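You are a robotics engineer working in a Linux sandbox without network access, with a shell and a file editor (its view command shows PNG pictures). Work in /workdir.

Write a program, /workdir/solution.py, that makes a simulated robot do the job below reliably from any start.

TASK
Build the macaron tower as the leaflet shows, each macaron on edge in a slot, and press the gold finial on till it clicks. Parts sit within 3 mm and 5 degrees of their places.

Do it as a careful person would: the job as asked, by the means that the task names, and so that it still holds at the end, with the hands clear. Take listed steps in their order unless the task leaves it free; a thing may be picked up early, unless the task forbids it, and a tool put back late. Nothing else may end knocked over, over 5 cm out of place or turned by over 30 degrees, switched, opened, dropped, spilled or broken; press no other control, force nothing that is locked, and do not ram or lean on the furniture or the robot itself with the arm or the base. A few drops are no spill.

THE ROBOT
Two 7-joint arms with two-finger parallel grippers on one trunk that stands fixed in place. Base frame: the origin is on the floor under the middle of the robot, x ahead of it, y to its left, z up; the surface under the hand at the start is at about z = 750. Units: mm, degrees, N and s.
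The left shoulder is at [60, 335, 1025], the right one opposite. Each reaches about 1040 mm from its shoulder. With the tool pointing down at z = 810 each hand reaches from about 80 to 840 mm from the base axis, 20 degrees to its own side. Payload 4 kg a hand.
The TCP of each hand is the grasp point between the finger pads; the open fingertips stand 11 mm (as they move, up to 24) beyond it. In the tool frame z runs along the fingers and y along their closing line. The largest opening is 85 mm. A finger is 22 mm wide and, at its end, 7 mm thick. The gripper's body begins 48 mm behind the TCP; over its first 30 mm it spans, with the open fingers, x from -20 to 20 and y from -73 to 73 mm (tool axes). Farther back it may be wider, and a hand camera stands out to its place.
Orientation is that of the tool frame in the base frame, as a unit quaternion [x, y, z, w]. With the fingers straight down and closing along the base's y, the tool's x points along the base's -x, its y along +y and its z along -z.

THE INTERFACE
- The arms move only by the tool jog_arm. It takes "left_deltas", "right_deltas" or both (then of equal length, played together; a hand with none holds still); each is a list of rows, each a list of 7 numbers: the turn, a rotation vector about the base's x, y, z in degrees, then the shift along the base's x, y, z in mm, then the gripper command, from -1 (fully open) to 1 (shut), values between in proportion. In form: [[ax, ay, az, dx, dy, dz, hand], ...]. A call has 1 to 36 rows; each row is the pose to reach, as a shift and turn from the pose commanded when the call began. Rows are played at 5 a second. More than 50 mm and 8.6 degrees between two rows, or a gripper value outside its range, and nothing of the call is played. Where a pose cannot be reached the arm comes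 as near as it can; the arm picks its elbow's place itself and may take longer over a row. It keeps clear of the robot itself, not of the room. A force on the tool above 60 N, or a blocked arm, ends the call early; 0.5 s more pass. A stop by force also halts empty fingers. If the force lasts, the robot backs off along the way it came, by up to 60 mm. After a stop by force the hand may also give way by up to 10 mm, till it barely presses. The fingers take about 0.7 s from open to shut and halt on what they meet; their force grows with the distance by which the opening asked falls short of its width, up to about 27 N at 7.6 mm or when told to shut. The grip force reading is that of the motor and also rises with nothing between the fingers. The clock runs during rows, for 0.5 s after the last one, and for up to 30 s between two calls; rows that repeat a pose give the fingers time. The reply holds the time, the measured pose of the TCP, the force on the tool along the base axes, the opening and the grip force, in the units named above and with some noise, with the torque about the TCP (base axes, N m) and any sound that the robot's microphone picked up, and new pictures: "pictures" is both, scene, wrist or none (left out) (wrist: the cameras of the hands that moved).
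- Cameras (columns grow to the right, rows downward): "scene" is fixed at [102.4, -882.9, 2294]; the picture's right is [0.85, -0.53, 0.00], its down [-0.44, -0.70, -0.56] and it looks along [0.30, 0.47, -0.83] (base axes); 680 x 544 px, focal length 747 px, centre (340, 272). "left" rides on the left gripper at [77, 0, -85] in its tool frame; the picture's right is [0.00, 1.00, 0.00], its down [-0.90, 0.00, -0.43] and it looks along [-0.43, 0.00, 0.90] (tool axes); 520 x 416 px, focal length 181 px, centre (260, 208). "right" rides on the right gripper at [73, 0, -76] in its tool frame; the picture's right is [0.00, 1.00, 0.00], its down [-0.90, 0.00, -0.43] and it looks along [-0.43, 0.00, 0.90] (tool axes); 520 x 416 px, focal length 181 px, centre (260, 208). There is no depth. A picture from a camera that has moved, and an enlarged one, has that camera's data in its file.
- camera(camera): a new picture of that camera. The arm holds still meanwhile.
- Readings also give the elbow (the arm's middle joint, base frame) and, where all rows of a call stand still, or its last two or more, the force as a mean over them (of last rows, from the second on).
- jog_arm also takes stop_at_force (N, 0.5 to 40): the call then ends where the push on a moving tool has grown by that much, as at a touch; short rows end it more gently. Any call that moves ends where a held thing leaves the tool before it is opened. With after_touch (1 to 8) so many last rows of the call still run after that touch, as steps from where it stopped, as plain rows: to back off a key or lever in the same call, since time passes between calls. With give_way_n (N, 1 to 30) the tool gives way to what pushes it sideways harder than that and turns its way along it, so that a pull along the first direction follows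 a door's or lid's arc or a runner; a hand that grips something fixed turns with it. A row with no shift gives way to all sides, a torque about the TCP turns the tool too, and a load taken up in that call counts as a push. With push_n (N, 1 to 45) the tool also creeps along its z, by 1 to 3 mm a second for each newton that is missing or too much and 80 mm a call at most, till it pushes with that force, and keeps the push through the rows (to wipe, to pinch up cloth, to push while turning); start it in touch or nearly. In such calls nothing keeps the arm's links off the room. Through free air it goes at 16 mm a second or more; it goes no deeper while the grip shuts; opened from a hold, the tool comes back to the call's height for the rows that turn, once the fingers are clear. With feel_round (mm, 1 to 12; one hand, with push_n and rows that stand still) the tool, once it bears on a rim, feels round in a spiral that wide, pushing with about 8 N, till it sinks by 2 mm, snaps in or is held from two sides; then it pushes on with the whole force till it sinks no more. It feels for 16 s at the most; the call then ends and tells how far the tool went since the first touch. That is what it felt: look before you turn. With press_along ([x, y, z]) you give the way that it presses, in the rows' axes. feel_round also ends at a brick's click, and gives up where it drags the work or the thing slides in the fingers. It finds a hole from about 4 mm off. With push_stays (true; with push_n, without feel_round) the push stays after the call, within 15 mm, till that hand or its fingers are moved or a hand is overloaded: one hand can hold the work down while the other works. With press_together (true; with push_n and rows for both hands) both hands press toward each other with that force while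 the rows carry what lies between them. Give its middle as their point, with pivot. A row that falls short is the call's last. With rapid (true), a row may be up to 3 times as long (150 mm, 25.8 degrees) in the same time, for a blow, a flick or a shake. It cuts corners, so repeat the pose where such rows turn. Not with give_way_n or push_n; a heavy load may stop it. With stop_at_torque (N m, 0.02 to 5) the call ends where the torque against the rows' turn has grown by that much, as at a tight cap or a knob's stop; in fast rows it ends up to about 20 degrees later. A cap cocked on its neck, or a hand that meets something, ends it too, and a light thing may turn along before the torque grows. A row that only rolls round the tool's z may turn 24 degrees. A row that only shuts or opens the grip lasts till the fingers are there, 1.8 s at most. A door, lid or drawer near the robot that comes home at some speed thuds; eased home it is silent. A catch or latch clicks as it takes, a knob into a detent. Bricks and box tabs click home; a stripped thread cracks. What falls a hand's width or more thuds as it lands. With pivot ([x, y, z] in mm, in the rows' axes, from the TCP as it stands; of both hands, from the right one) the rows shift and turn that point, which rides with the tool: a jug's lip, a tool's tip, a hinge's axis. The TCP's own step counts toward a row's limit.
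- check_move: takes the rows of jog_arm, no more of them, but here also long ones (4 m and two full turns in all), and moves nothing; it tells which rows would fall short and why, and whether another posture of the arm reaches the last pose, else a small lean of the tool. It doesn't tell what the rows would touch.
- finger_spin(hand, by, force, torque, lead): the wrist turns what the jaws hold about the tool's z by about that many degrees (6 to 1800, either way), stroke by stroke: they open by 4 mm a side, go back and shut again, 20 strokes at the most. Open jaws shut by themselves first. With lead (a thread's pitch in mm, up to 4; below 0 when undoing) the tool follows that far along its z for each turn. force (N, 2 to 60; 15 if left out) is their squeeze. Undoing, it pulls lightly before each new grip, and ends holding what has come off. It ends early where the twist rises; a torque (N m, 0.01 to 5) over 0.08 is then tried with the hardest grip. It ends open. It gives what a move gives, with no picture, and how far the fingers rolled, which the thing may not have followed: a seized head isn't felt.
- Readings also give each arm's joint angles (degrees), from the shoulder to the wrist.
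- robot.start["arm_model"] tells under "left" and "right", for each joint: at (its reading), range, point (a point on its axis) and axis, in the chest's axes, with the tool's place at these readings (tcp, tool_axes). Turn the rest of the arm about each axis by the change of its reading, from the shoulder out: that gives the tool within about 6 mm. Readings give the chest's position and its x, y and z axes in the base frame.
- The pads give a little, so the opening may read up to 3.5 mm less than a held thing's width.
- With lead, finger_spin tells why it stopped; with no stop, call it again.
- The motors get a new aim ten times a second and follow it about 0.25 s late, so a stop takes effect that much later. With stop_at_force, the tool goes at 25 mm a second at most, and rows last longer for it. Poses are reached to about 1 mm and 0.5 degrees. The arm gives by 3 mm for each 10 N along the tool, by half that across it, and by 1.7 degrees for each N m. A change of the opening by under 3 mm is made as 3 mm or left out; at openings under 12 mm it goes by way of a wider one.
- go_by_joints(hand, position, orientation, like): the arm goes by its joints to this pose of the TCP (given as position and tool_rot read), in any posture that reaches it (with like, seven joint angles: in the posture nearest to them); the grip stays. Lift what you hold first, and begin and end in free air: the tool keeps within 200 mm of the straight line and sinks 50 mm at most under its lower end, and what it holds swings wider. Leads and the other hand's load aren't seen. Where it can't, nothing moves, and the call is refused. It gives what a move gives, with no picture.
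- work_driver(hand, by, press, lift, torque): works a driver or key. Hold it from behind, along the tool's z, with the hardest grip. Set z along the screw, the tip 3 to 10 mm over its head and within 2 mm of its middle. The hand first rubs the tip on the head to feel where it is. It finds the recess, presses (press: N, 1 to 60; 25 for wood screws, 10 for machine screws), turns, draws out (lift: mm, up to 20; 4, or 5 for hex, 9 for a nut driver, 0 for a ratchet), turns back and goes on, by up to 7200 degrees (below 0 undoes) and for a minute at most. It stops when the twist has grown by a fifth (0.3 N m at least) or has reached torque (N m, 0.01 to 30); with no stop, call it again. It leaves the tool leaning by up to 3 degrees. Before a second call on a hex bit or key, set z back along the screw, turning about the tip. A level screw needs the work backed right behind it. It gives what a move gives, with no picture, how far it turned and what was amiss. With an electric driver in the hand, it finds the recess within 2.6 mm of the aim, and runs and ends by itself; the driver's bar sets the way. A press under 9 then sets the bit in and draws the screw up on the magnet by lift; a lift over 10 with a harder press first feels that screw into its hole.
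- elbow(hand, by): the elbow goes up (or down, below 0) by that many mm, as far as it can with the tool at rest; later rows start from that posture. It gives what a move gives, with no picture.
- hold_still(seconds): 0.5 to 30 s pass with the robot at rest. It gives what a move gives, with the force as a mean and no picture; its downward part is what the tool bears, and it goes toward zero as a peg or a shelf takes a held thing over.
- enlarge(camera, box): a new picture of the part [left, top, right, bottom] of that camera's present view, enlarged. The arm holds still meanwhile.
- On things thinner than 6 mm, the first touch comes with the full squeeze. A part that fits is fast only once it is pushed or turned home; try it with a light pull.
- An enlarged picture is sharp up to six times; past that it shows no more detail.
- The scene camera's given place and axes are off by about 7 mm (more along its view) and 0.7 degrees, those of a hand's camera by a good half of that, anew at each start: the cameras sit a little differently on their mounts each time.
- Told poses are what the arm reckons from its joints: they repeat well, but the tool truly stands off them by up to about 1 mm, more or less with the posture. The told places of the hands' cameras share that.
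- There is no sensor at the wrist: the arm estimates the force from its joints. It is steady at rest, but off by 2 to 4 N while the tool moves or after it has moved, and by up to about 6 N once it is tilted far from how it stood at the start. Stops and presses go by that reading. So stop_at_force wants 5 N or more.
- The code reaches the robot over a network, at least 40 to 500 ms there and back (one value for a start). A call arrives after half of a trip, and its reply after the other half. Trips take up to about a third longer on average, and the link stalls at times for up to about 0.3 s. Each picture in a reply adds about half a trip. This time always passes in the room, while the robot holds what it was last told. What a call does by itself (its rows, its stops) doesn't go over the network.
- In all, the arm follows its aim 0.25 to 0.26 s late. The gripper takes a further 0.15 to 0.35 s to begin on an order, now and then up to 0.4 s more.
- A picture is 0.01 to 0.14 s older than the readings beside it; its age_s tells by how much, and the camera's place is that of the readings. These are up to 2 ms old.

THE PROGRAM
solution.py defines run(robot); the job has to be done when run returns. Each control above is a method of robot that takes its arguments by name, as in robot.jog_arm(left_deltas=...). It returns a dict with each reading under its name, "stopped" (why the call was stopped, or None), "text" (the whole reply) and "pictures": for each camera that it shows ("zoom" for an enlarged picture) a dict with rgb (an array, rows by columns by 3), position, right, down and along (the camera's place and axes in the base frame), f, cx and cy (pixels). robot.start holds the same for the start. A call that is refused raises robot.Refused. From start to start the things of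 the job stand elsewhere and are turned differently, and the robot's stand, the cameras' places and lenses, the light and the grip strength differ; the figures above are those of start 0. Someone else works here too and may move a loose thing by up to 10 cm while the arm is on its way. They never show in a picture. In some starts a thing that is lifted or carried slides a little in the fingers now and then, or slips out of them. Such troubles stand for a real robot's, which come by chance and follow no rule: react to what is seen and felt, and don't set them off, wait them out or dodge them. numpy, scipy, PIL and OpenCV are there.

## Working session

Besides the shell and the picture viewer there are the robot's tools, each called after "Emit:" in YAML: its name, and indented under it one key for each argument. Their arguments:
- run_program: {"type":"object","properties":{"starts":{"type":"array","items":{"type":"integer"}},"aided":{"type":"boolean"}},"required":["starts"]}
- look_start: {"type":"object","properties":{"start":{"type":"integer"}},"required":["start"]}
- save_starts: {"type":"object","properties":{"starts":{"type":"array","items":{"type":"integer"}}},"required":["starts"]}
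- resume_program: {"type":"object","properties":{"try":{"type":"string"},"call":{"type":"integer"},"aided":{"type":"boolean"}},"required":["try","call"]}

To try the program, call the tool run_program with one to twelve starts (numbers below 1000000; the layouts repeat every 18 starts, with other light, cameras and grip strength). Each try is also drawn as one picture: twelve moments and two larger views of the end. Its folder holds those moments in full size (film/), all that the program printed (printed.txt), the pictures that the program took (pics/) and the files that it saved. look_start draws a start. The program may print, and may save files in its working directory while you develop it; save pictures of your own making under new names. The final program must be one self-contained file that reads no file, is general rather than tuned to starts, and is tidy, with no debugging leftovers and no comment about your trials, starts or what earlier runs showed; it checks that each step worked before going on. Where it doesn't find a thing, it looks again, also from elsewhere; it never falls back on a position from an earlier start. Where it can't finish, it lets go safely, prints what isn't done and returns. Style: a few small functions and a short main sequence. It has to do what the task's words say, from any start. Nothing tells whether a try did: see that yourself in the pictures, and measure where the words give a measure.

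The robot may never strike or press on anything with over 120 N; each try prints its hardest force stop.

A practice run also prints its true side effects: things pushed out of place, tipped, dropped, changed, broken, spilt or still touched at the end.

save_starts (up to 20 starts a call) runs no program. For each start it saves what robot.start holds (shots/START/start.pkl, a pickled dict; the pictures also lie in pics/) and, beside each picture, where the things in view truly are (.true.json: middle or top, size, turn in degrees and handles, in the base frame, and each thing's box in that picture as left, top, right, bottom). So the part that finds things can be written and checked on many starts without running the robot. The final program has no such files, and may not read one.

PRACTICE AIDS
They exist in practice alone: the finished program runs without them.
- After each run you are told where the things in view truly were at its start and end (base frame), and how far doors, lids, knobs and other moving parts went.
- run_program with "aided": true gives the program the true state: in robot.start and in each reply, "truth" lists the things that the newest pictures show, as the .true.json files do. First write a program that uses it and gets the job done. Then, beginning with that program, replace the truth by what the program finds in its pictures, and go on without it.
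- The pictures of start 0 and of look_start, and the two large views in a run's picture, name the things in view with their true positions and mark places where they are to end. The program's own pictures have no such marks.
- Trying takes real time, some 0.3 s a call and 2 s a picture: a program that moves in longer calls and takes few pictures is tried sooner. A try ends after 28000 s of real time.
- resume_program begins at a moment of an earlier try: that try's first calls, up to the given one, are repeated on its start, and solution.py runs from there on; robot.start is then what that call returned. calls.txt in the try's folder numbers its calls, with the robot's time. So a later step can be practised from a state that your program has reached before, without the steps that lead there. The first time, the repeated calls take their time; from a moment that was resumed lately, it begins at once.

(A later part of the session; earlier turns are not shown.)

View /workdir/tmp/scenes0.png

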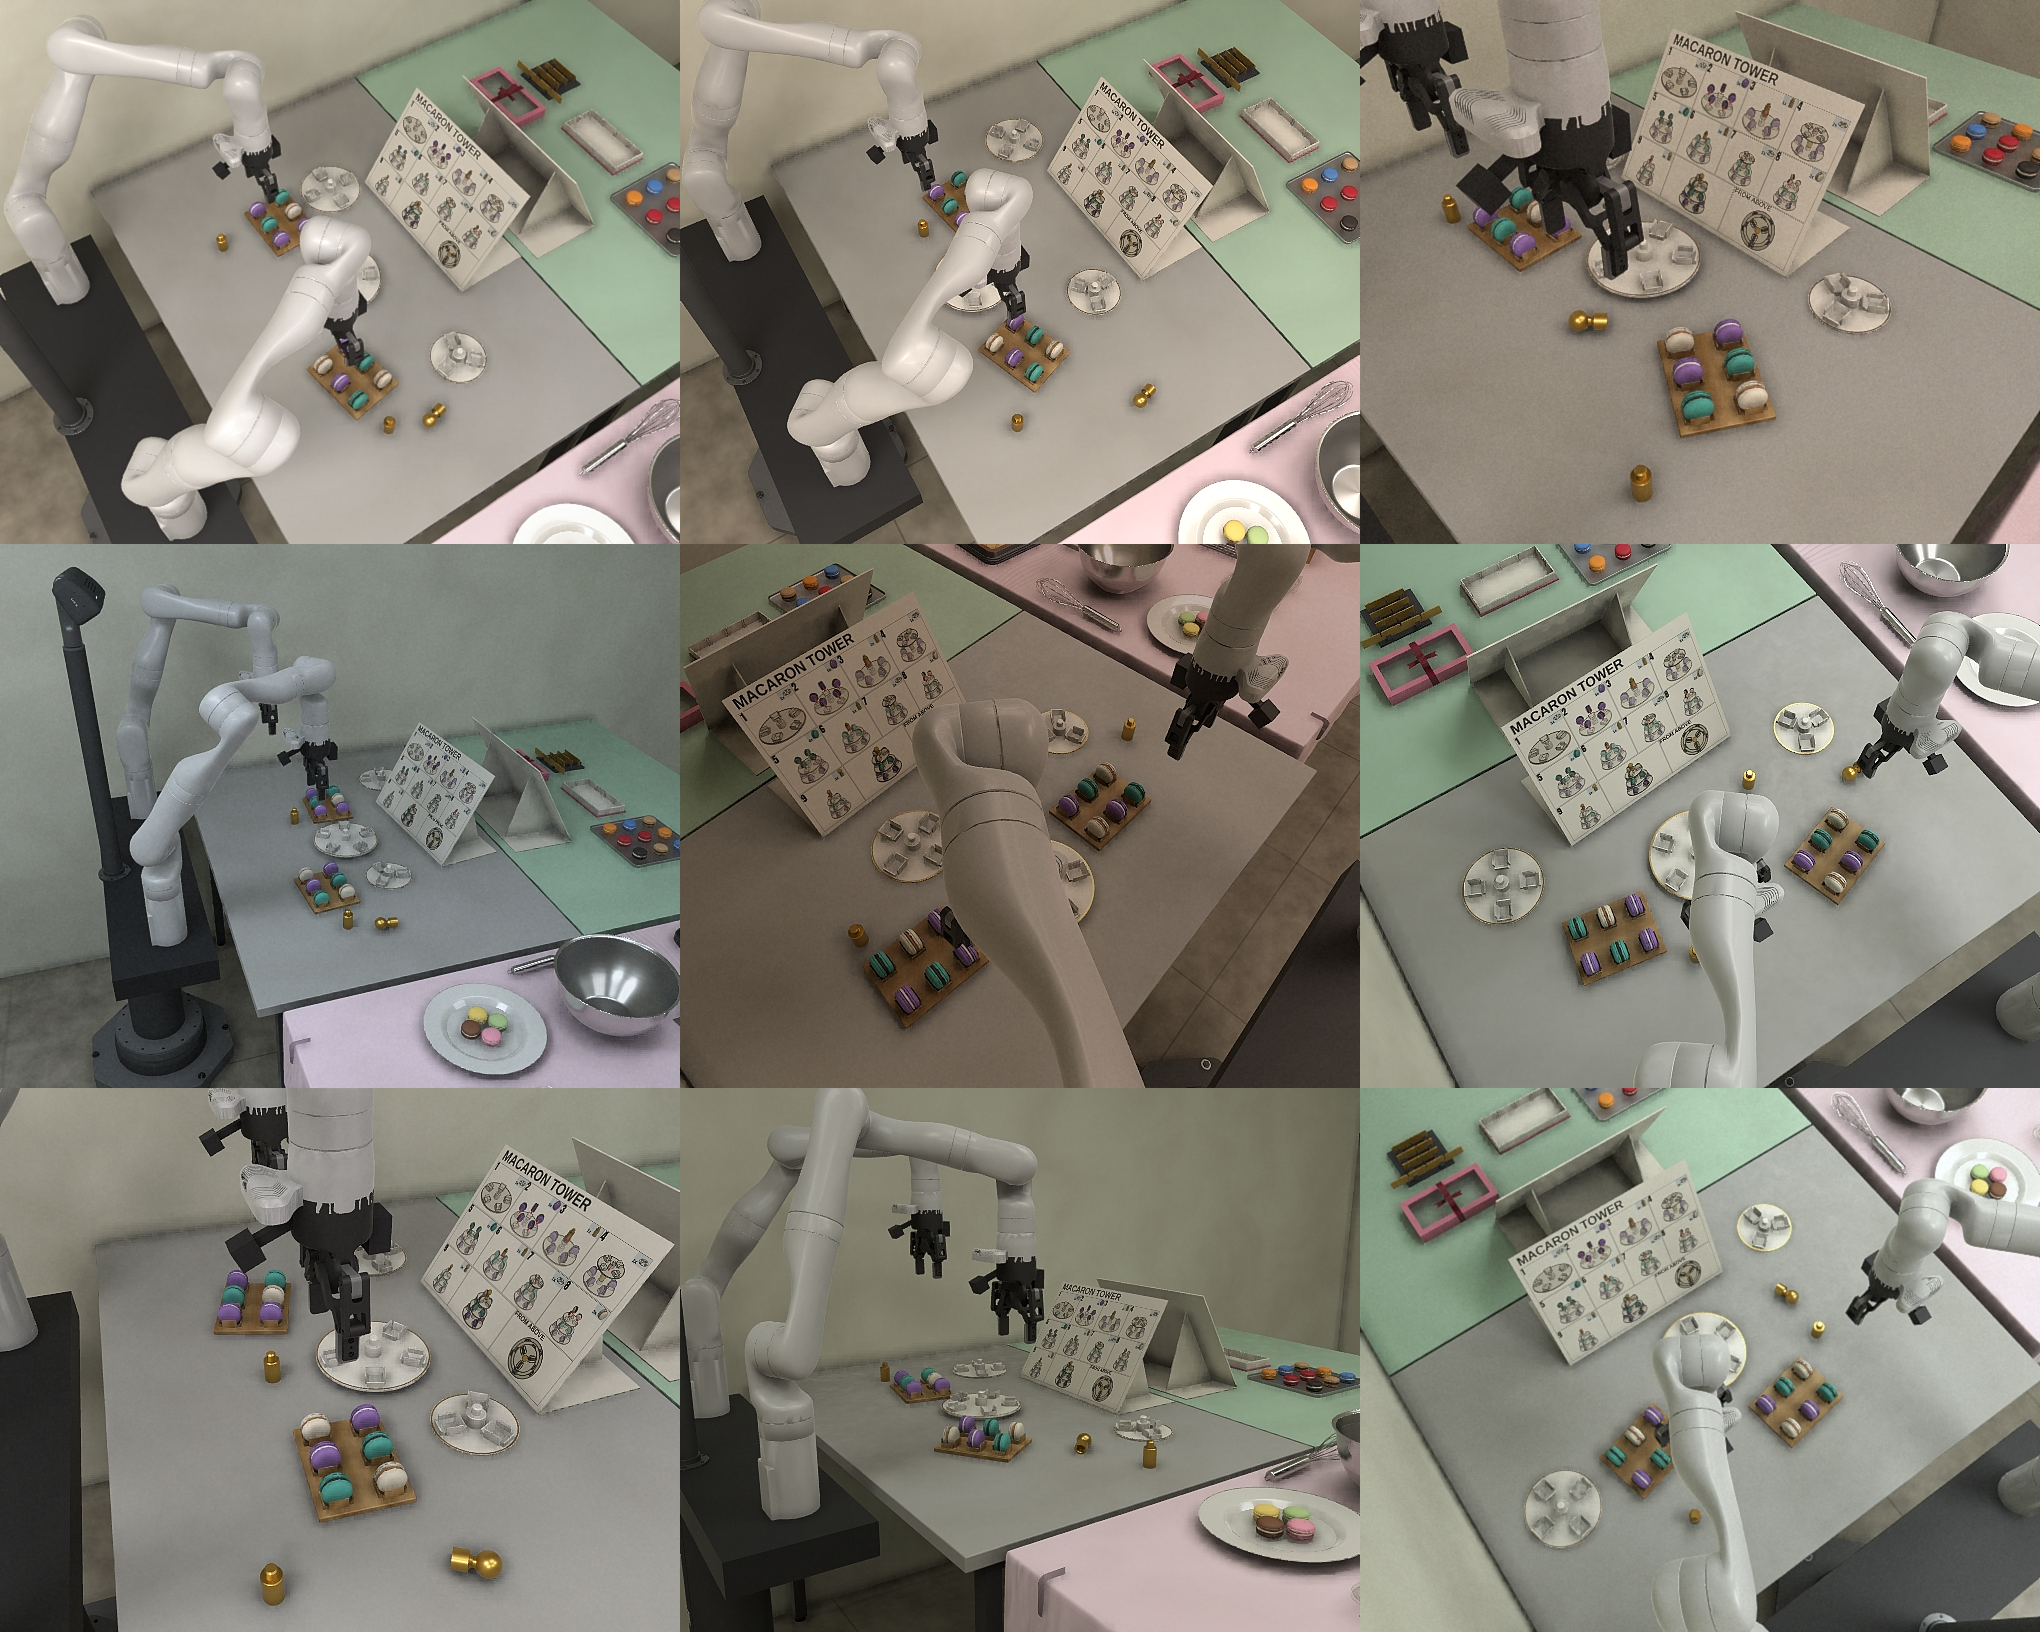

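View /workdir/tmp/scenes1.png

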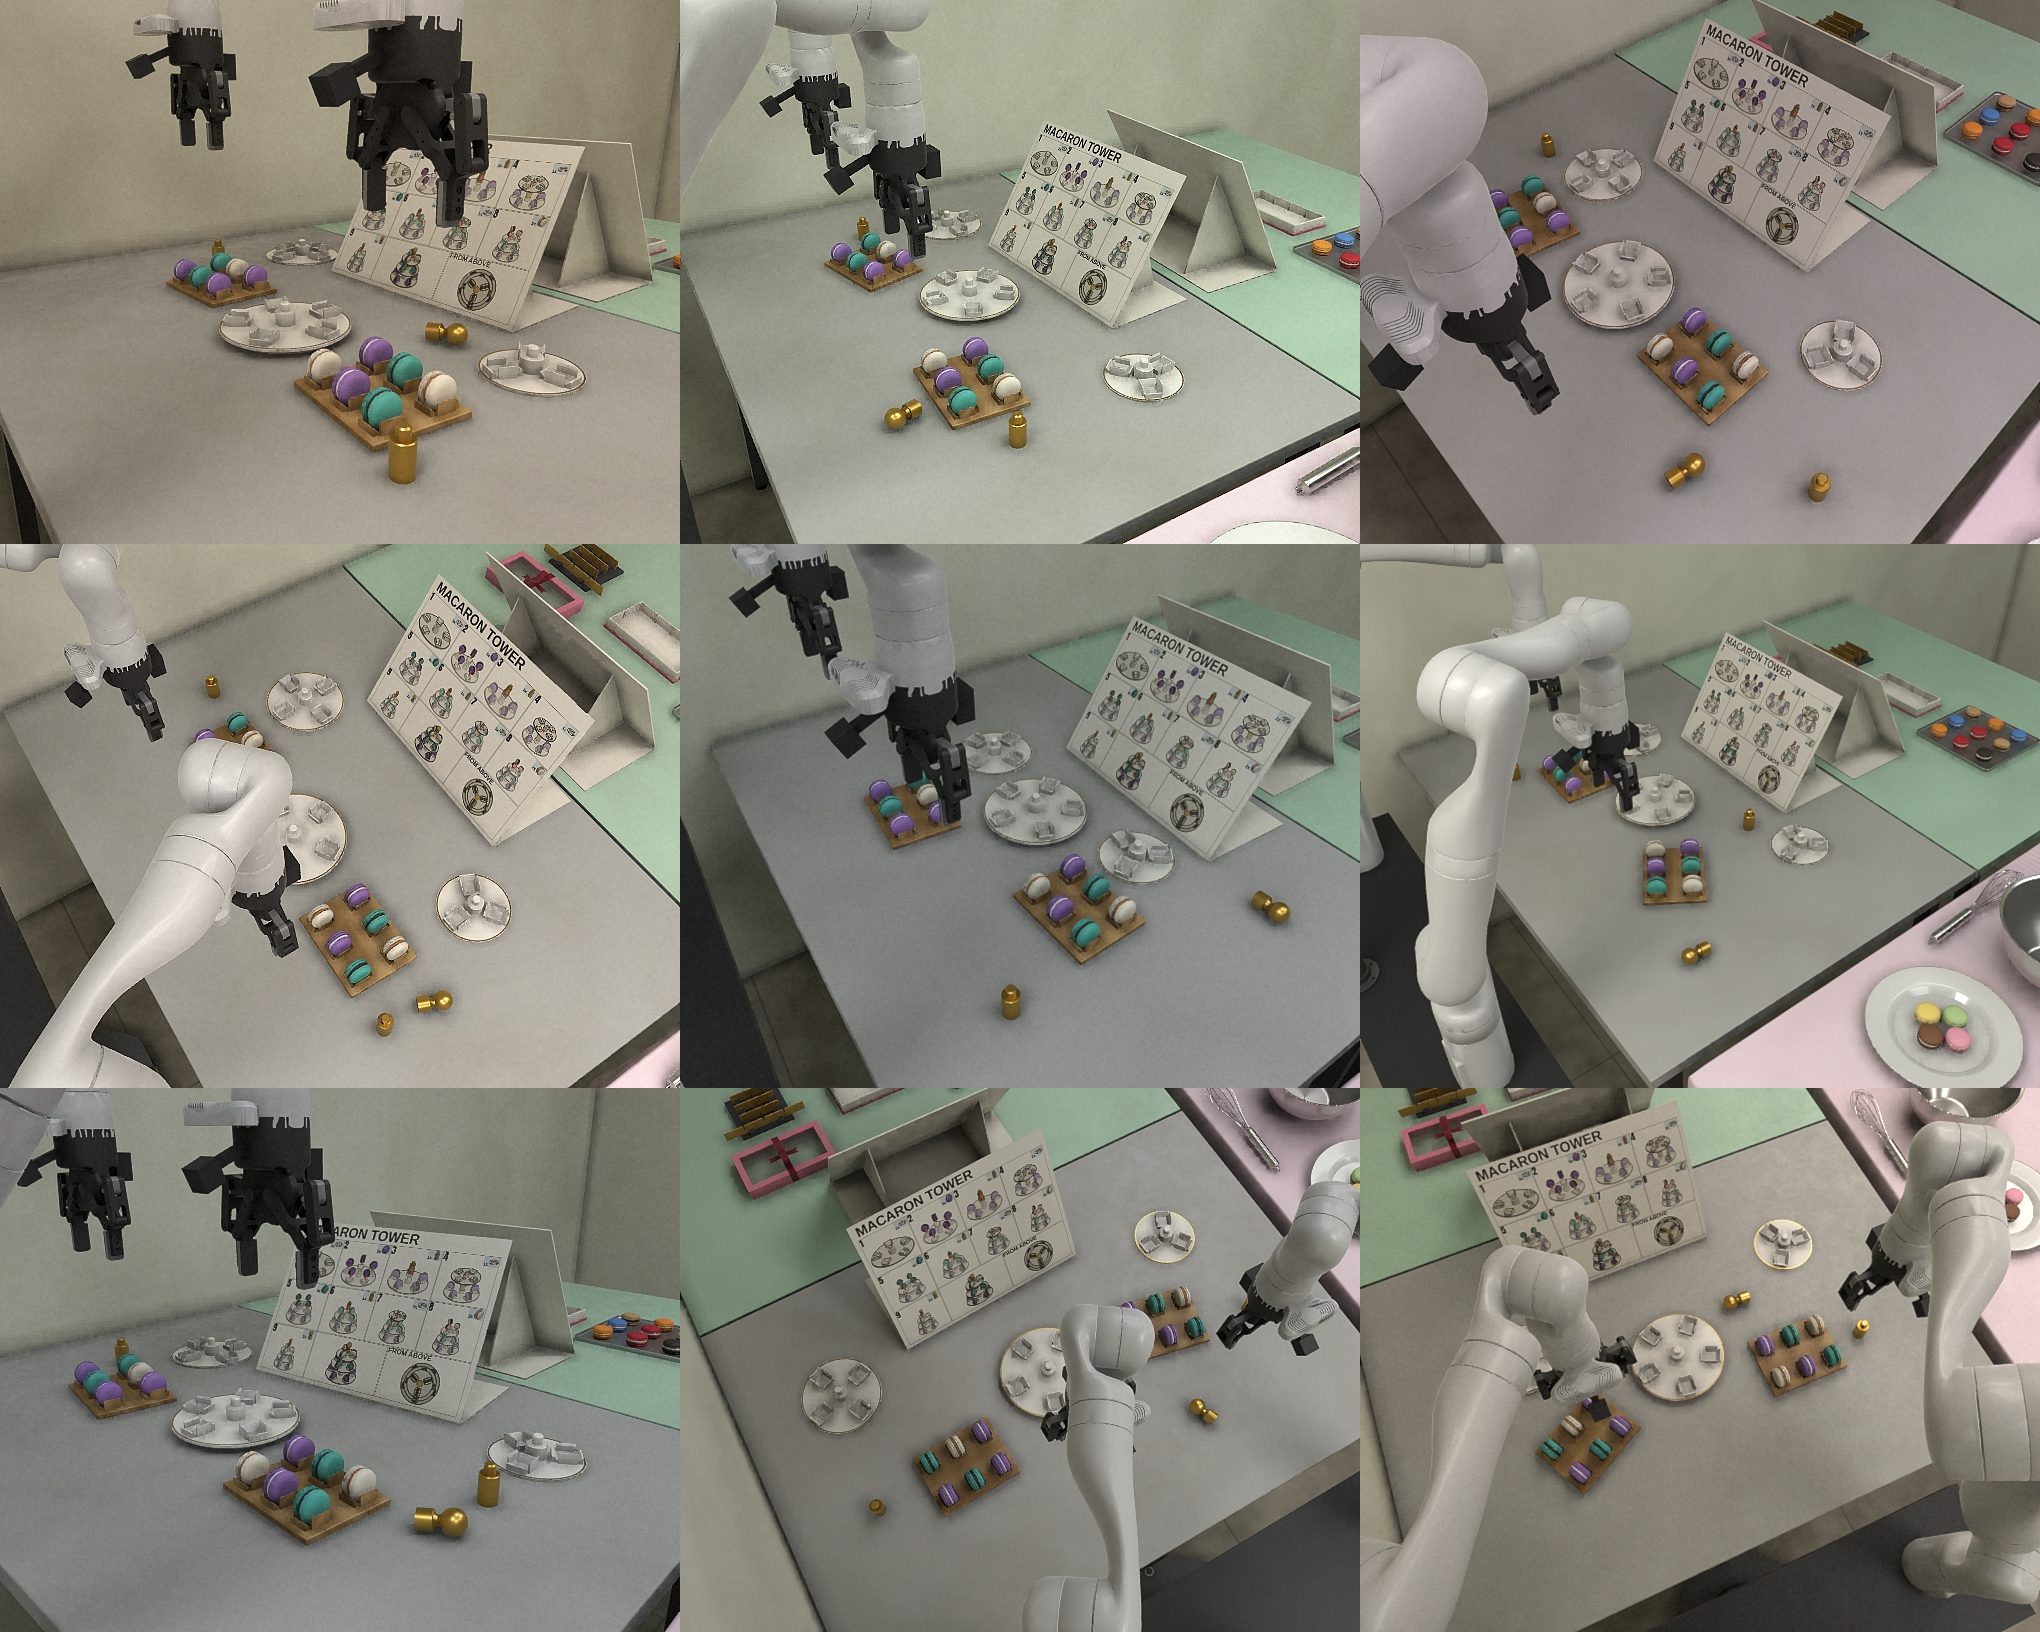

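```bash
cd /workdir; python3 -c "
import json,pickle
for s in range(18):
    seen={}
    for c in ['scene','left','right']:
        for t in json.load(open(f'shots/{s}/pics/000_{c}.true.json'))['things']:
            seen[(t['name'],tuple(t['centre']))]=t
    d=pickle.load(open(f'shots/{s}/start.pkl','rb'))
    print(s,len(seen),d['left_position'],d['right_position'],d['chest position'],d['pictures']['scene']['position'],d['pictures']['scene']['f'],d['pictures']['left']['f'],d['pictures']['right']['f'])
    for k,t in sorted(seen.items()):
        if 'macaron' not in t['name'] or s<1: print('    ',t['name'],t['centre'],t['size'],t['yaw'],t['tilt'],t['foot_top_z'])
"
cat > solution.py <<'EOF'
import numpy as np
def run(robot):
    r=robot.enlarge(camera='scene',box=[265,20,545,244])
    r=robot.enlarge(camera='scene',box=[290,30,410,126])
    r=robot.enlarge(camera='scene',box=[385,55,505,151])
    r=robot.enlarge(camera='scene',box=[270,100,390,196])
    r=robot.enlarge(camera='scene',box=[370,150,490,246])
    r=robot.enlarge(camera='scene',box=[200,130,320,226])
    r=robot.enlarge(camera='scene',box=[200,240,320,336])
    r=robot.enlarge(camera='scene',box=[440,300,540,380])
    r=robot.enlarge(camera='scene',box=[295,430,365,486])
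    r=robot.enlarge(camera='scene',box=[430,460,500,516])
    r=robot.enlarge(camera='scene',box=[270,300,420,420])
    print(r['text'])
EOF
```

```text
0 16 [524.1, 145.1, 1024.0] [447.8, -307.7, 1076.5] [0.0, 0.1, 1025.0] [ 102.4 -882.9 2294. ] 747.3 180.8 180.8
     large tier [768.0, 252.0, 768.0] [162.0, 162.0, 37.0] -90.0 0 [750.0, 787.0]
     purple macaron [483.0, -258.0, 780.0] [40.0, 40.0, 26.0] 11.0 90 [760.0, 800.0]
     purple macaron [545.0, -187.0, 780.0] [40.0, 40.0, 26.0] 11.0 90 [760.0, 800.0]
     purple macaron [559.0, 274.0, 780.0] [40.0, 40.0, 26.0] 3.0 90 [760.0, 800.0]
     purple macaron [565.0, 158.0, 780.0] [40.0, 40.0, 26.0] 3.0 90 [760.0, 800.0]
     purple macaron [639.0, 162.0, 780.0] [40.0, 40.0, 26.0] 3.0 90 [760.0, 800.0]
     small tier [753.0, -338.0, 768.0] [132.0, 132.0, 37.0] -76.0 0 [750.0, 787.0]
     teal macaron [494.0, -315.0, 780.0] [40.0, 40.0, 26.0] 11.0 90 [760.0, 800.0]
     teal macaron [556.0, -244.0, 780.0] [40.0, 40.0, 26.0] 11.0 90 [760.0, 800.0]
     teal macaron [562.0, 216.0, 780.0] [40.0, 40.0, 26.0] 3.0 90 [760.0, 800.0]
     teal macaron [633.0, 278.0, 780.0] [40.0, 40.0, 26.0] 3.0 90 [760.0, 800.0]
     tower base [640.0, -13.0, 773.0] [194.0, 194.0, 47.0] -80.0 0 [750.0, 797.0]
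     tower column [435.0, 233.0, 776.0] [26.0, 26.0, 53.0] -134.0 0 [750.0, 803.0]
     tower column [521.0, -397.0, 776.0] [26.0, 26.0, 53.0] -154.0 0 [750.0, 803.0]
     white macaron [473.0, -201.0, 780.0] [40.0, 40.0, 26.0] 11.0 90 [760.0, 800.0]
     white macaron [636.0, 220.0, 780.0] [40.0, 40.0, 26.0] 3.0 90 [760.0, 800.0]
1 16 [454.7, 68.7, 1052.0] [451.9, -301.4, 1054.8] [0.2, 0.1, 1024.7] [  80.3 -972.8 2292.2] 747.3 180.8 180.8
     large tier [834.0, 288.0, 768.0] [162.0, 162.0, 37.0] 123.0 0 [750.0, 787.0]
     small tier [745.0, -240.0, 768.0] [132.0, 132.0, 37.0] 100.0 0 [750.0, 787.0]
     tower base [510.0, -61.0, 773.0] [194.0, 194.0, 47.0] -98.0 0 [750.0, 797.0]
     tower column [409.0, -442.0, 776.0] [26.0, 26.0, 53.0] 105.0 0 [750.0, 803.0]
     tower column [471.0, 127.0, 776.0] [26.0, 26.0, 53.0] -66.0 0 [750.0, 803.0]
2 16 [441.7, 128.6, 1066.9] [420.6, -185.3, 1088.8] [-0.1, -0.0, 1024.8] [ 167.3 -574.7 1468.6] 624.8 180.8 180.8
     large tier [833.0, 389.0, 768.0] [162.0, 162.0, 37.0] 18.0 0 [750.0, 787.0]
     small tier [854.0, -261.0, 768.0] [132.0, 132.0, 37.0] 154.0 0 [750.0, 787.0]
     tower base [690.0, 49.0, 773.0] [194.0, 194.0, 47.0] -176.0 0 [750.0, 797.0]
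     tower column [402.0, -264.0, 776.0] [26.0, 26.0, 53.0] -7.0 0 [750.0, 803.0]
     tower column [523.0, 388.0, 776.0] [26.0, 26.0, 53.0] 75.0 0 [750.0, 803.0]
3 16 [443.7, 121.6, 1085.3] [474.1, -266.3, 1063.6] [0.0, 0.1, 1024.7] [    2.  -1881.5  1968.9] 747.3 180.8 180.8
     large tier [876.0, 292.0, 768.0] [162.0, 162.0, 37.0] -11.0 0 [750.0, 787.0]
     small tier [684.0, -271.0, 768.0] [132.0, 132.0, 37.0] 75.0 0 [750.0, 787.0]
     tower base [625.0, -61.0, 773.0] [194.0, 194.0, 47.0] 93.0 0 [750.0, 797.0]
     tower column [502.0, -448.0, 776.0] [26.0, 26.0, 53.0] -142.0 0 [750.0, 803.0]
     tower column [508.0, 101.0, 776.0] [26.0, 26.0, 53.0] 44.0 0 [750.0, 803.0]
4 16 [515.7, 171.4, 1012.9] [486.4, -242.6, 1030.1] [0.2, -0.0, 1024.9] [ 300.   368.5 1640.2] 538.6 180.8 180.8
     large tier [815.0, 93.0, 768.0] [162.0, 162.0, 37.0] -79.0 0 [750.0, 787.0]
     small tier [798.0, -327.0, 768.0] [132.0, 132.0, 37.0] -75.0 0 [750.0, 787.0]
     tower base [574.0, -3.0, 773.0] [194.0, 194.0, 47.0] -100.0 0 [750.0, 797.0]
     tower column [676.0, -419.0, 776.0] [26.0, 26.0, 53.0] 96.0 0 [750.0, 803.0]
     tower column [739.0, 282.0, 776.0] [26.0, 26.0, 53.0] -176.0 0 [750.0, 803.0]
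5 16 [454.1, 74.5, 1043.5] [533.3, -330.2, 998.0] [0.1, -0.2, 1024.7] [ 165.2  314.  2156.2] 747.3 180.8 180.8
     large tier [807.0, 357.0, 768.0] [162.0, 162.0, 37.0] 156.0 0 [750.0, 787.0]
     small tier [774.0, -359.0, 768.0] [132.0, 132.0, 37.0] 1.0 0 [750.0, 787.0]
     tower base [649.0, 0.0, 773.0] [194.0, 194.0, 47.0] -86.0 0 [750.0, 797.0]
     tower column [478.0, 115.0, 776.0] [26.0, 26.0, 53.0] 92.0 0 [750.0, 803.0]
     tower column [727.0, -179.0, 776.0] [26.0, 26.0, 53.0] -166.0 0 [750.0, 803.0]
6 16 [521.9, 151.2, 1008.5] [491.1, -232.8, 1035.6] [-0.1, -0.0, 1024.7] [ 328.9 -725.4 1384.7] 614.8 180.8 180.8
     large tier [778.0, 384.0, 768.0] [162.0, 162.0, 37.0] 99.0 0 [750.0, 787.0]
     small tier [740.0, -155.0, 768.0] [132.0, 132.0, 37.0] -94.0 0 [750.0, 787.0]
     tower base [654.0, 44.0, 773.0] [194.0, 194.0, 47.0] -91.0 0 [750.0, 797.0]
     tower column [386.0, -331.0, 776.0] [26.0, 26.0, 53.0] -59.0 0 [750.0, 803.0]
     tower column [480.0, 49.0, 776.0] [26.0, 26.0, 53.0] -98.0 0 [750.0, 803.0]
7 16 [539.1, 70.1, 1081.7] [487.0, -395.4, 1015.3] [-0.0, -0.2, 1024.7] [ -280.3 -1558.1  1299.8] 747.3 180.8 180.8
     large tier [801.0, 275.0, 768.0] [162.0, 162.0, 37.0] -24.0 0 [750.0, 787.0]
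     small tier [828.0, -391.0, 768.0] [132.0, 132.0, 37.0] -135.0 0 [750.0, 787.0]
     tower base [612.0, -49.0, 773.0] [194.0, 194.0, 47.0] -89.0 0 [750.0, 797.0]
     tower column [528.0, 335.0, 776.0] [26.0, 26.0, 53.0] -113.0 0 [750.0, 803.0]
     tower column [698.0, -550.0, 776.0] [26.0, 26.0, 53.0] 13.0 0 [750.0, 803.0]
8 16 [507.7, 193.7, 1034.1] [498.1, -217.1, 1039.0] [-0.1, -0.2, 1024.8] [ 219.7  379.6 2241. ] 710.5 180.8 180.8
     large tier [586.0, 476.0, 768.0] [162.0, 162.0, 37.0] 12.0 0 [750.0, 787.0]
     small tier [884.0, -275.0, 768.0] [132.0, 132.0, 37.0] 98.0 0 [750.0, 787.0]
     tower base [701.0, 37.0, 773.0] [194.0, 194.0, 47.0] 82.0 0 [750.0, 797.0]
     tower column [410.0, 263.0, 776.0] [26.0, 26.0, 53.0] -82.0 0 [750.0, 803.0]
     tower column [592.0, -204.0, 776.0] [26.0, 26.0, 53.0] -41.0 0 [750.0, 803.0]
9 16 [533.0, 104.1, 1025.9] [512.4, -353.2, 996.5] [0.1, -0.1, 1024.9] [ 156.  -739.4 1089.7] 609.1 180.8 180.8
     large tier [865.0, 342.0, 768.0] [162.0, 162.0, 37.0] -82.0 0 [750.0, 787.0]
     small tier [769.0, -319.0, 768.0] [132.0, 132.0, 37.0] 5.0 0 [750.0, 787.0]
     tower base [595.0, -15.0, 773.0] [194.0, 194.0, 47.0] 88.0 0 [750.0, 797.0]
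     tower column [489.0, -381.0, 776.0] [26.0, 26.0, 53.0] 93.0 0 [750.0, 803.0]
     tower column [687.0, 387.0, 776.0] [26.0, 26.0, 53.0] -25.0 0 [750.0, 803.0]
10 16 [511.4, 182.9, 1038.4] [499.1, -215.1, 1039.7] [-0.0, 0.2, 1024.9] [  166.5 -1101.8  1475.4] 747.3 180.8 180.8
     large tier [834.0, 386.0, 768.0] [162.0, 162.0, 37.0] -86.0 0 [750.0, 787.0]
     small tier [850.0, -330.0, 768.0] [132.0, 132.0, 37.0] -143.0 0 [750.0, 787.0]
     tower base [722.0, 45.0, 773.0] [194.0, 194.0, 47.0] -94.0 0 [750.0, 797.0]
     tower column [592.0, -365.0, 776.0] [26.0, 26.0, 53.0] -100.0 0 [750.0, 803.0]
     tower column [639.0, 414.0, 776.0] [26.0, 26.0, 53.0] 11.0 0 [750.0, 803.0]
11 16 [436.9, 142.5, 1052.0] [413.8, -200.4, 1077.9] [0.0, -0.1, 1025.0] [ 332.5 -547.5 1597. ] 615.1 180.8 180.8
     large tier [857.0, 292.0, 768.0] [162.0, 162.0, 37.0] -89.0 0 [750.0, 787.0]
     small tier [867.0, -319.0, 768.0] [132.0, 132.0, 37.0] 2.0 0 [750.0, 787.0]
     tower base [696.0, 36.0, 773.0] [194.0, 194.0, 47.0] -92.0 0 [750.0, 797.0]
     tower column [666.0, -437.0, 776.0] [26.0, 26.0, 53.0] 85.0 0 [750.0, 803.0]
     tower column [815.0, 423.0, 776.0] [26.0, 26.0, 53.0] -82.0 0 [750.0, 803.0]
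12 16 [508.6, 191.3, 1005.1] [482.6, -250.4, 1051.5] [-0.1, 0.1, 1024.7] [ 331.5 -652.3 1947. ] 747.3 180.8 180.8
     large tier [858.0, 271.0, 768.0] [162.0, 162.0, 37.0] -84.0 0 [750.0, 787.0]
     small tier [853.0, -297.0, 768.0] [132.0, 132.0, 37.0] -86.0 0 [750.0, 787.0]
     tower base [662.0, -8.0, 773.0] [194.0, 194.0, 47.0] 102.0 0 [750.0, 797.0]
     tower column [599.0, -386.0, 776.0] [26.0, 26.0, 53.0] 95.0 0 [750.0, 803.0]
     tower column [707.0, 394.0, 776.0] [26.0, 26.0, 53.0] -32.0 0 [750.0, 803.0]
13 16 [426.4, 172.3, 1089.4] [424.3, -175.1, 1062.2] [0.0, -0.1, 1024.8] [ 209.  -689.1 1465.1] 607.3 180.8 180.8
     large tier [769.0, 264.0, 768.0] [162.0, 162.0, 37.0] -73.0 0 [750.0, 787.0]
     small tier [800.0, -151.0, 768.0] [132.0, 132.0, 37.0] 173.0 0 [750.0, 787.0]
     tower base [723.0, 44.0, 773.0] [194.0, 194.0, 47.0] -94.0 0 [750.0, 797.0]
     tower column [456.0, -285.0, 776.0] [26.0, 26.0, 53.0] -122.0 0 [750.0, 803.0]
     tower column [742.0, 446.0, 776.0] [26.0, 26.0, 53.0] -145.0 0 [750.0, 803.0]
14 16 [495.4, 222.5, 1048.7] [418.3, -191.1, 1075.6] [0.0, -0.0, 1024.7] [  -92.5 -1125.9  1866.1] 747.3 180.8 180.8
     large tier [795.0, 369.0, 768.0] [162.0, 162.0, 37.0] -93.0 0 [750.0, 787.0]
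     small tier [859.0, -227.0, 768.0] [132.0, 132.0, 37.0] 166.0 0 [750.0, 787.0]
     tower base [689.0, 98.0, 773.0] [194.0, 194.0, 47.0] -92.0 0 [750.0, 797.0]
     tower column [466.0, 397.0, 776.0] [26.0, 26.0, 53.0] -176.0 0 [750.0, 803.0]
     tower column [809.0, -108.0, 776.0] [26.0, 26.0, 53.0] 68.0 0 [750.0, 803.0]
15 16 [453.6, 76.8, 1033.6] [479.8, -254.6, 1044.1] [-0.2, 0.0, 1024.7] [  28.5 -777.9 1179.2] 680.5 180.8 180.8
     large tier [779.0, 303.0, 768.0] [162.0, 162.0, 37.0] -4.0 0 [750.0, 787.0]
     small tier [823.0, -389.0, 768.0] [132.0, 132.0, 37.0] -87.0 0 [750.0, 787.0]
     tower base [604.0, -4.0, 773.0] [194.0, 194.0, 47.0] -89.0 0 [750.0, 797.0]
     tower column [627.0, 381.0, 776.0] [26.0, 26.0, 53.0] 87.0 0 [750.0, 803.0]
     tower column [679.0, -404.0, 776.0] [26.0, 26.0, 53.0] 68.0 0 [750.0, 803.0]
16 16 [431.9, 158.8, 1094.7] [433.4, -153.5, 1086.2] [-0.1, -0.1, 1024.9] [ 190.8  406.1 2178.4] 747.3 180.8 180.8
     large tier [796.0, 486.0, 768.0] [162.0, 162.0, 37.0] 113.0 0 [750.0, 787.0]
     small tier [787.0, -286.0, 768.0] [132.0, 132.0, 37.0] -176.0 0 [750.0, 787.0]
     tower base [634.0, 98.0, 773.0] [194.0, 194.0, 47.0] -179.0 0 [750.0, 797.0]
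     tower column [549.0, 517.0, 776.0] [26.0, 26.0, 53.0] -121.0 0 [750.0, 803.0]
     tower column [554.0, -343.0, 776.0] [26.0, 26.0, 53.0] -42.0 0 [750.0, 803.0]
17 16 [535.0, 95.4, 1019.1] [484.5, -374.6, 1036.9] [0.0, 0.0, 1024.7] [ 211.3   47.6 1830.9] 551.3 180.8 180.8
     large tier [747.0, 226.0, 768.0] [162.0, 162.0, 37.0] -92.0 0 [750.0, 787.0]
     small tier [777.0, -396.0, 768.0] [132.0, 132.0, 37.0] -124.0 0 [750.0, 787.0]
     tower base [620.0, -69.0, 773.0] [194.0, 194.0, 47.0] -97.0 0 [750.0, 797.0]
     tower column [515.0, -443.0, 776.0] [26.0, 26.0, 53.0] 3.0 0 [750.0, 803.0]
     tower column [611.0, 333.0, 776.0] [26.0, 26.0, 53.0] -94.0 0 [750.0, 803.0]
```

Emit:
run_program:
  starts: [11]

```text
start 11: the program ran to its end; ended at 2 s after 11 calls; force stops 0; side effects: none; picture: runs/003_start11/film.png
truly, at the start (base frame, mm): tower base middle [696.0, 36.0, 773.0], turned -92.0 degrees; tower column middle [815.0, 423.0, 776.0], turned -82.0 degrees; large tier middle [857.0, 292.0, 768.0], turned -89.0 degrees; tower column middle [666.0, -437.0, 776.0], turned 85.0 degrees; small tier middle [867.0, -319.0, 768.0], turned 2.0 degrees; purple macaron middle [644.0, 343.0, 780.0], turned -10.0 degrees; purple macaron middle [653.0, -180.0, 780.0], turned 0.0 degrees; purple macaron middle [697.0, 216.0, 780.0], turned -10.0 degrees; purple macaron middle [727.0, -122.0, 780.0], turned 0.0 degrees; purple macaron middle [624.0, 229.0, 780.0], turned -10.0 degrees; teal macaron middle [727.0, -180.0, 780.0], turned 0.0 degrees; teal macaron middle [634.0, 286.0, 780.0], turned -10.0 degrees; teal macaron middle [717.0, 331.0, 780.0], turned -10.0 degrees; teal macaron middle [653.0, -238.0, 780.0], turned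 0.0 degrees; white macaron middle [653.0, -122.0, 780.0], turned 0.0 degrees; white macaron middle [707.0, 273.0, 780.0], turned -10.0 degrees
truly, at the end (base frame, mm): tower base middle [696.0, 36.0, 773.0], turned -92.0 degrees; tower column middle [815.0, 423.0, 776.0], turned -82.0 degrees; large tier middle [857.0, 292.0, 768.0], turned -89.0 degrees; tower column middle [666.0, -437.0, 776.0], turned 85.0 degrees; small tier middle [867.0, -319.0, 768.0], turned 2.0 degrees; purple macaron middle [644.0, 343.0, 780.0], turned -10.0 degrees; purple macaron middle [653.0, -180.0, 780.0], turned 0.0 degrees; purple macaron middle [697.0, 216.0, 780.0], turned -10.0 degrees; purple macaron middle [727.0, -122.0, 780.0], turned 0.0 degrees; purple macaron middle [624.0, 229.0, 780.0], turned -10.0 degrees; teal macaron middle [727.0, -180.0, 780.0], turned 0.0 degrees; teal macaron middle [634.0, 286.0, 780.0], turned -10.0 degrees; teal macaron middle [717.0, 331.0, 780.0], turned -10.0 degrees; teal macaron middle [653.0, -238.0, 780.0], turned 0.0 degrees; white macaron middle [653.0, -122.0, 780.0], turned 0.0 degrees; white macaron middle [707.0, 273.0, 780.0], turned -10.0 degrees
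4.53 times; it has an f, cx and cy of its own
```

```bash
cd /workdir; ls -R runs/003_start11; cat runs/003_start11/calls.txt; cat runs/003_start11/printed.txt
```

```text
runs/003_start11:
calls.txt
film
film.png
pics
printed.txt
solution.py

runs/003_start11/film:
00_0s.png
01_0s.png
02_0s.png
03_0s.png
04_0s.png
05_0s.png
06_2s.png
07_2s.png
08_2s.png
09_2s.png
10_2s.png
11_2s.png

runs/003_start11/pics:
000_left.json
000_left.png
000_right.json
000_right.png
000_scene.json
000_scene.png
001_zoom.json
001_zoom.png
002_zoom.json
002_zoom.png
003_zoom.json
003_zoom.png
004_zoom.json
004_zoom.png
005_zoom.json
005_zoom.png
006_zoom.json
006_zoom.png
007_zoom.json
007_zoom.png
008_zoom.json
008_zoom.png
009_zoom.json
009_zoom.png
010_zoom.json
010_zoom.png
011_zoom.json
011_zoom.png
1 0.1 s enlarge
2 0.2 s enlarge
3 0.4 s enlarge
4 0.6 s enlarge
5 0.8 s enlarge
6 0.9 s enlarge
7 1.1 s enlarge
8 1.3 s enlarge
9 1.5 s enlarge
10 1.7 s enlarge
11 1.8 s enlarge
4.53 times; it has an f, cx and cy of its own
```

View /workdir/runs/003_start11/film.png

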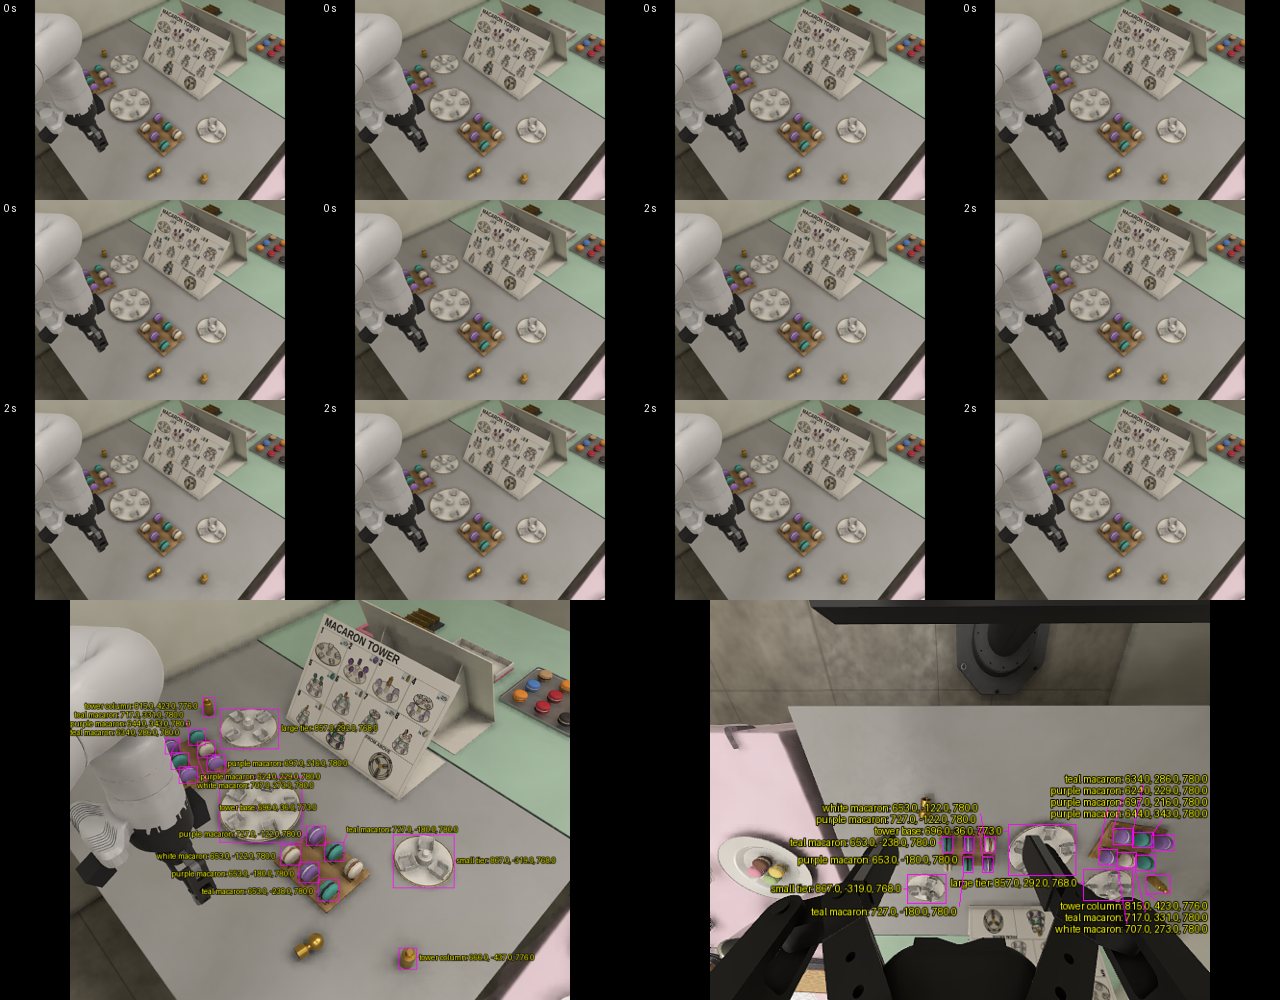

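```bash
cd /workdir; python3 -c "
from PIL import Image
W=Image.new('RGB',(680*2,544*2))
for i in range(4):
    W.paste(Image.open(f'runs/003_start11/pics/{i+2:03d}_zoom.png'),(680*(i%2),544*(i//2)))
W.save('tmp/a.png')
W=Image.new('RGB',(680*3,544*2))
for i in range(6):
    W.paste(Image.open(f'runs/003_start11/pics/{i+6:03d}_zoom.png'),(680*(i%3),544*(i//3)))
W.save('tmp/b.png')
"
```

```text
(no output)
```

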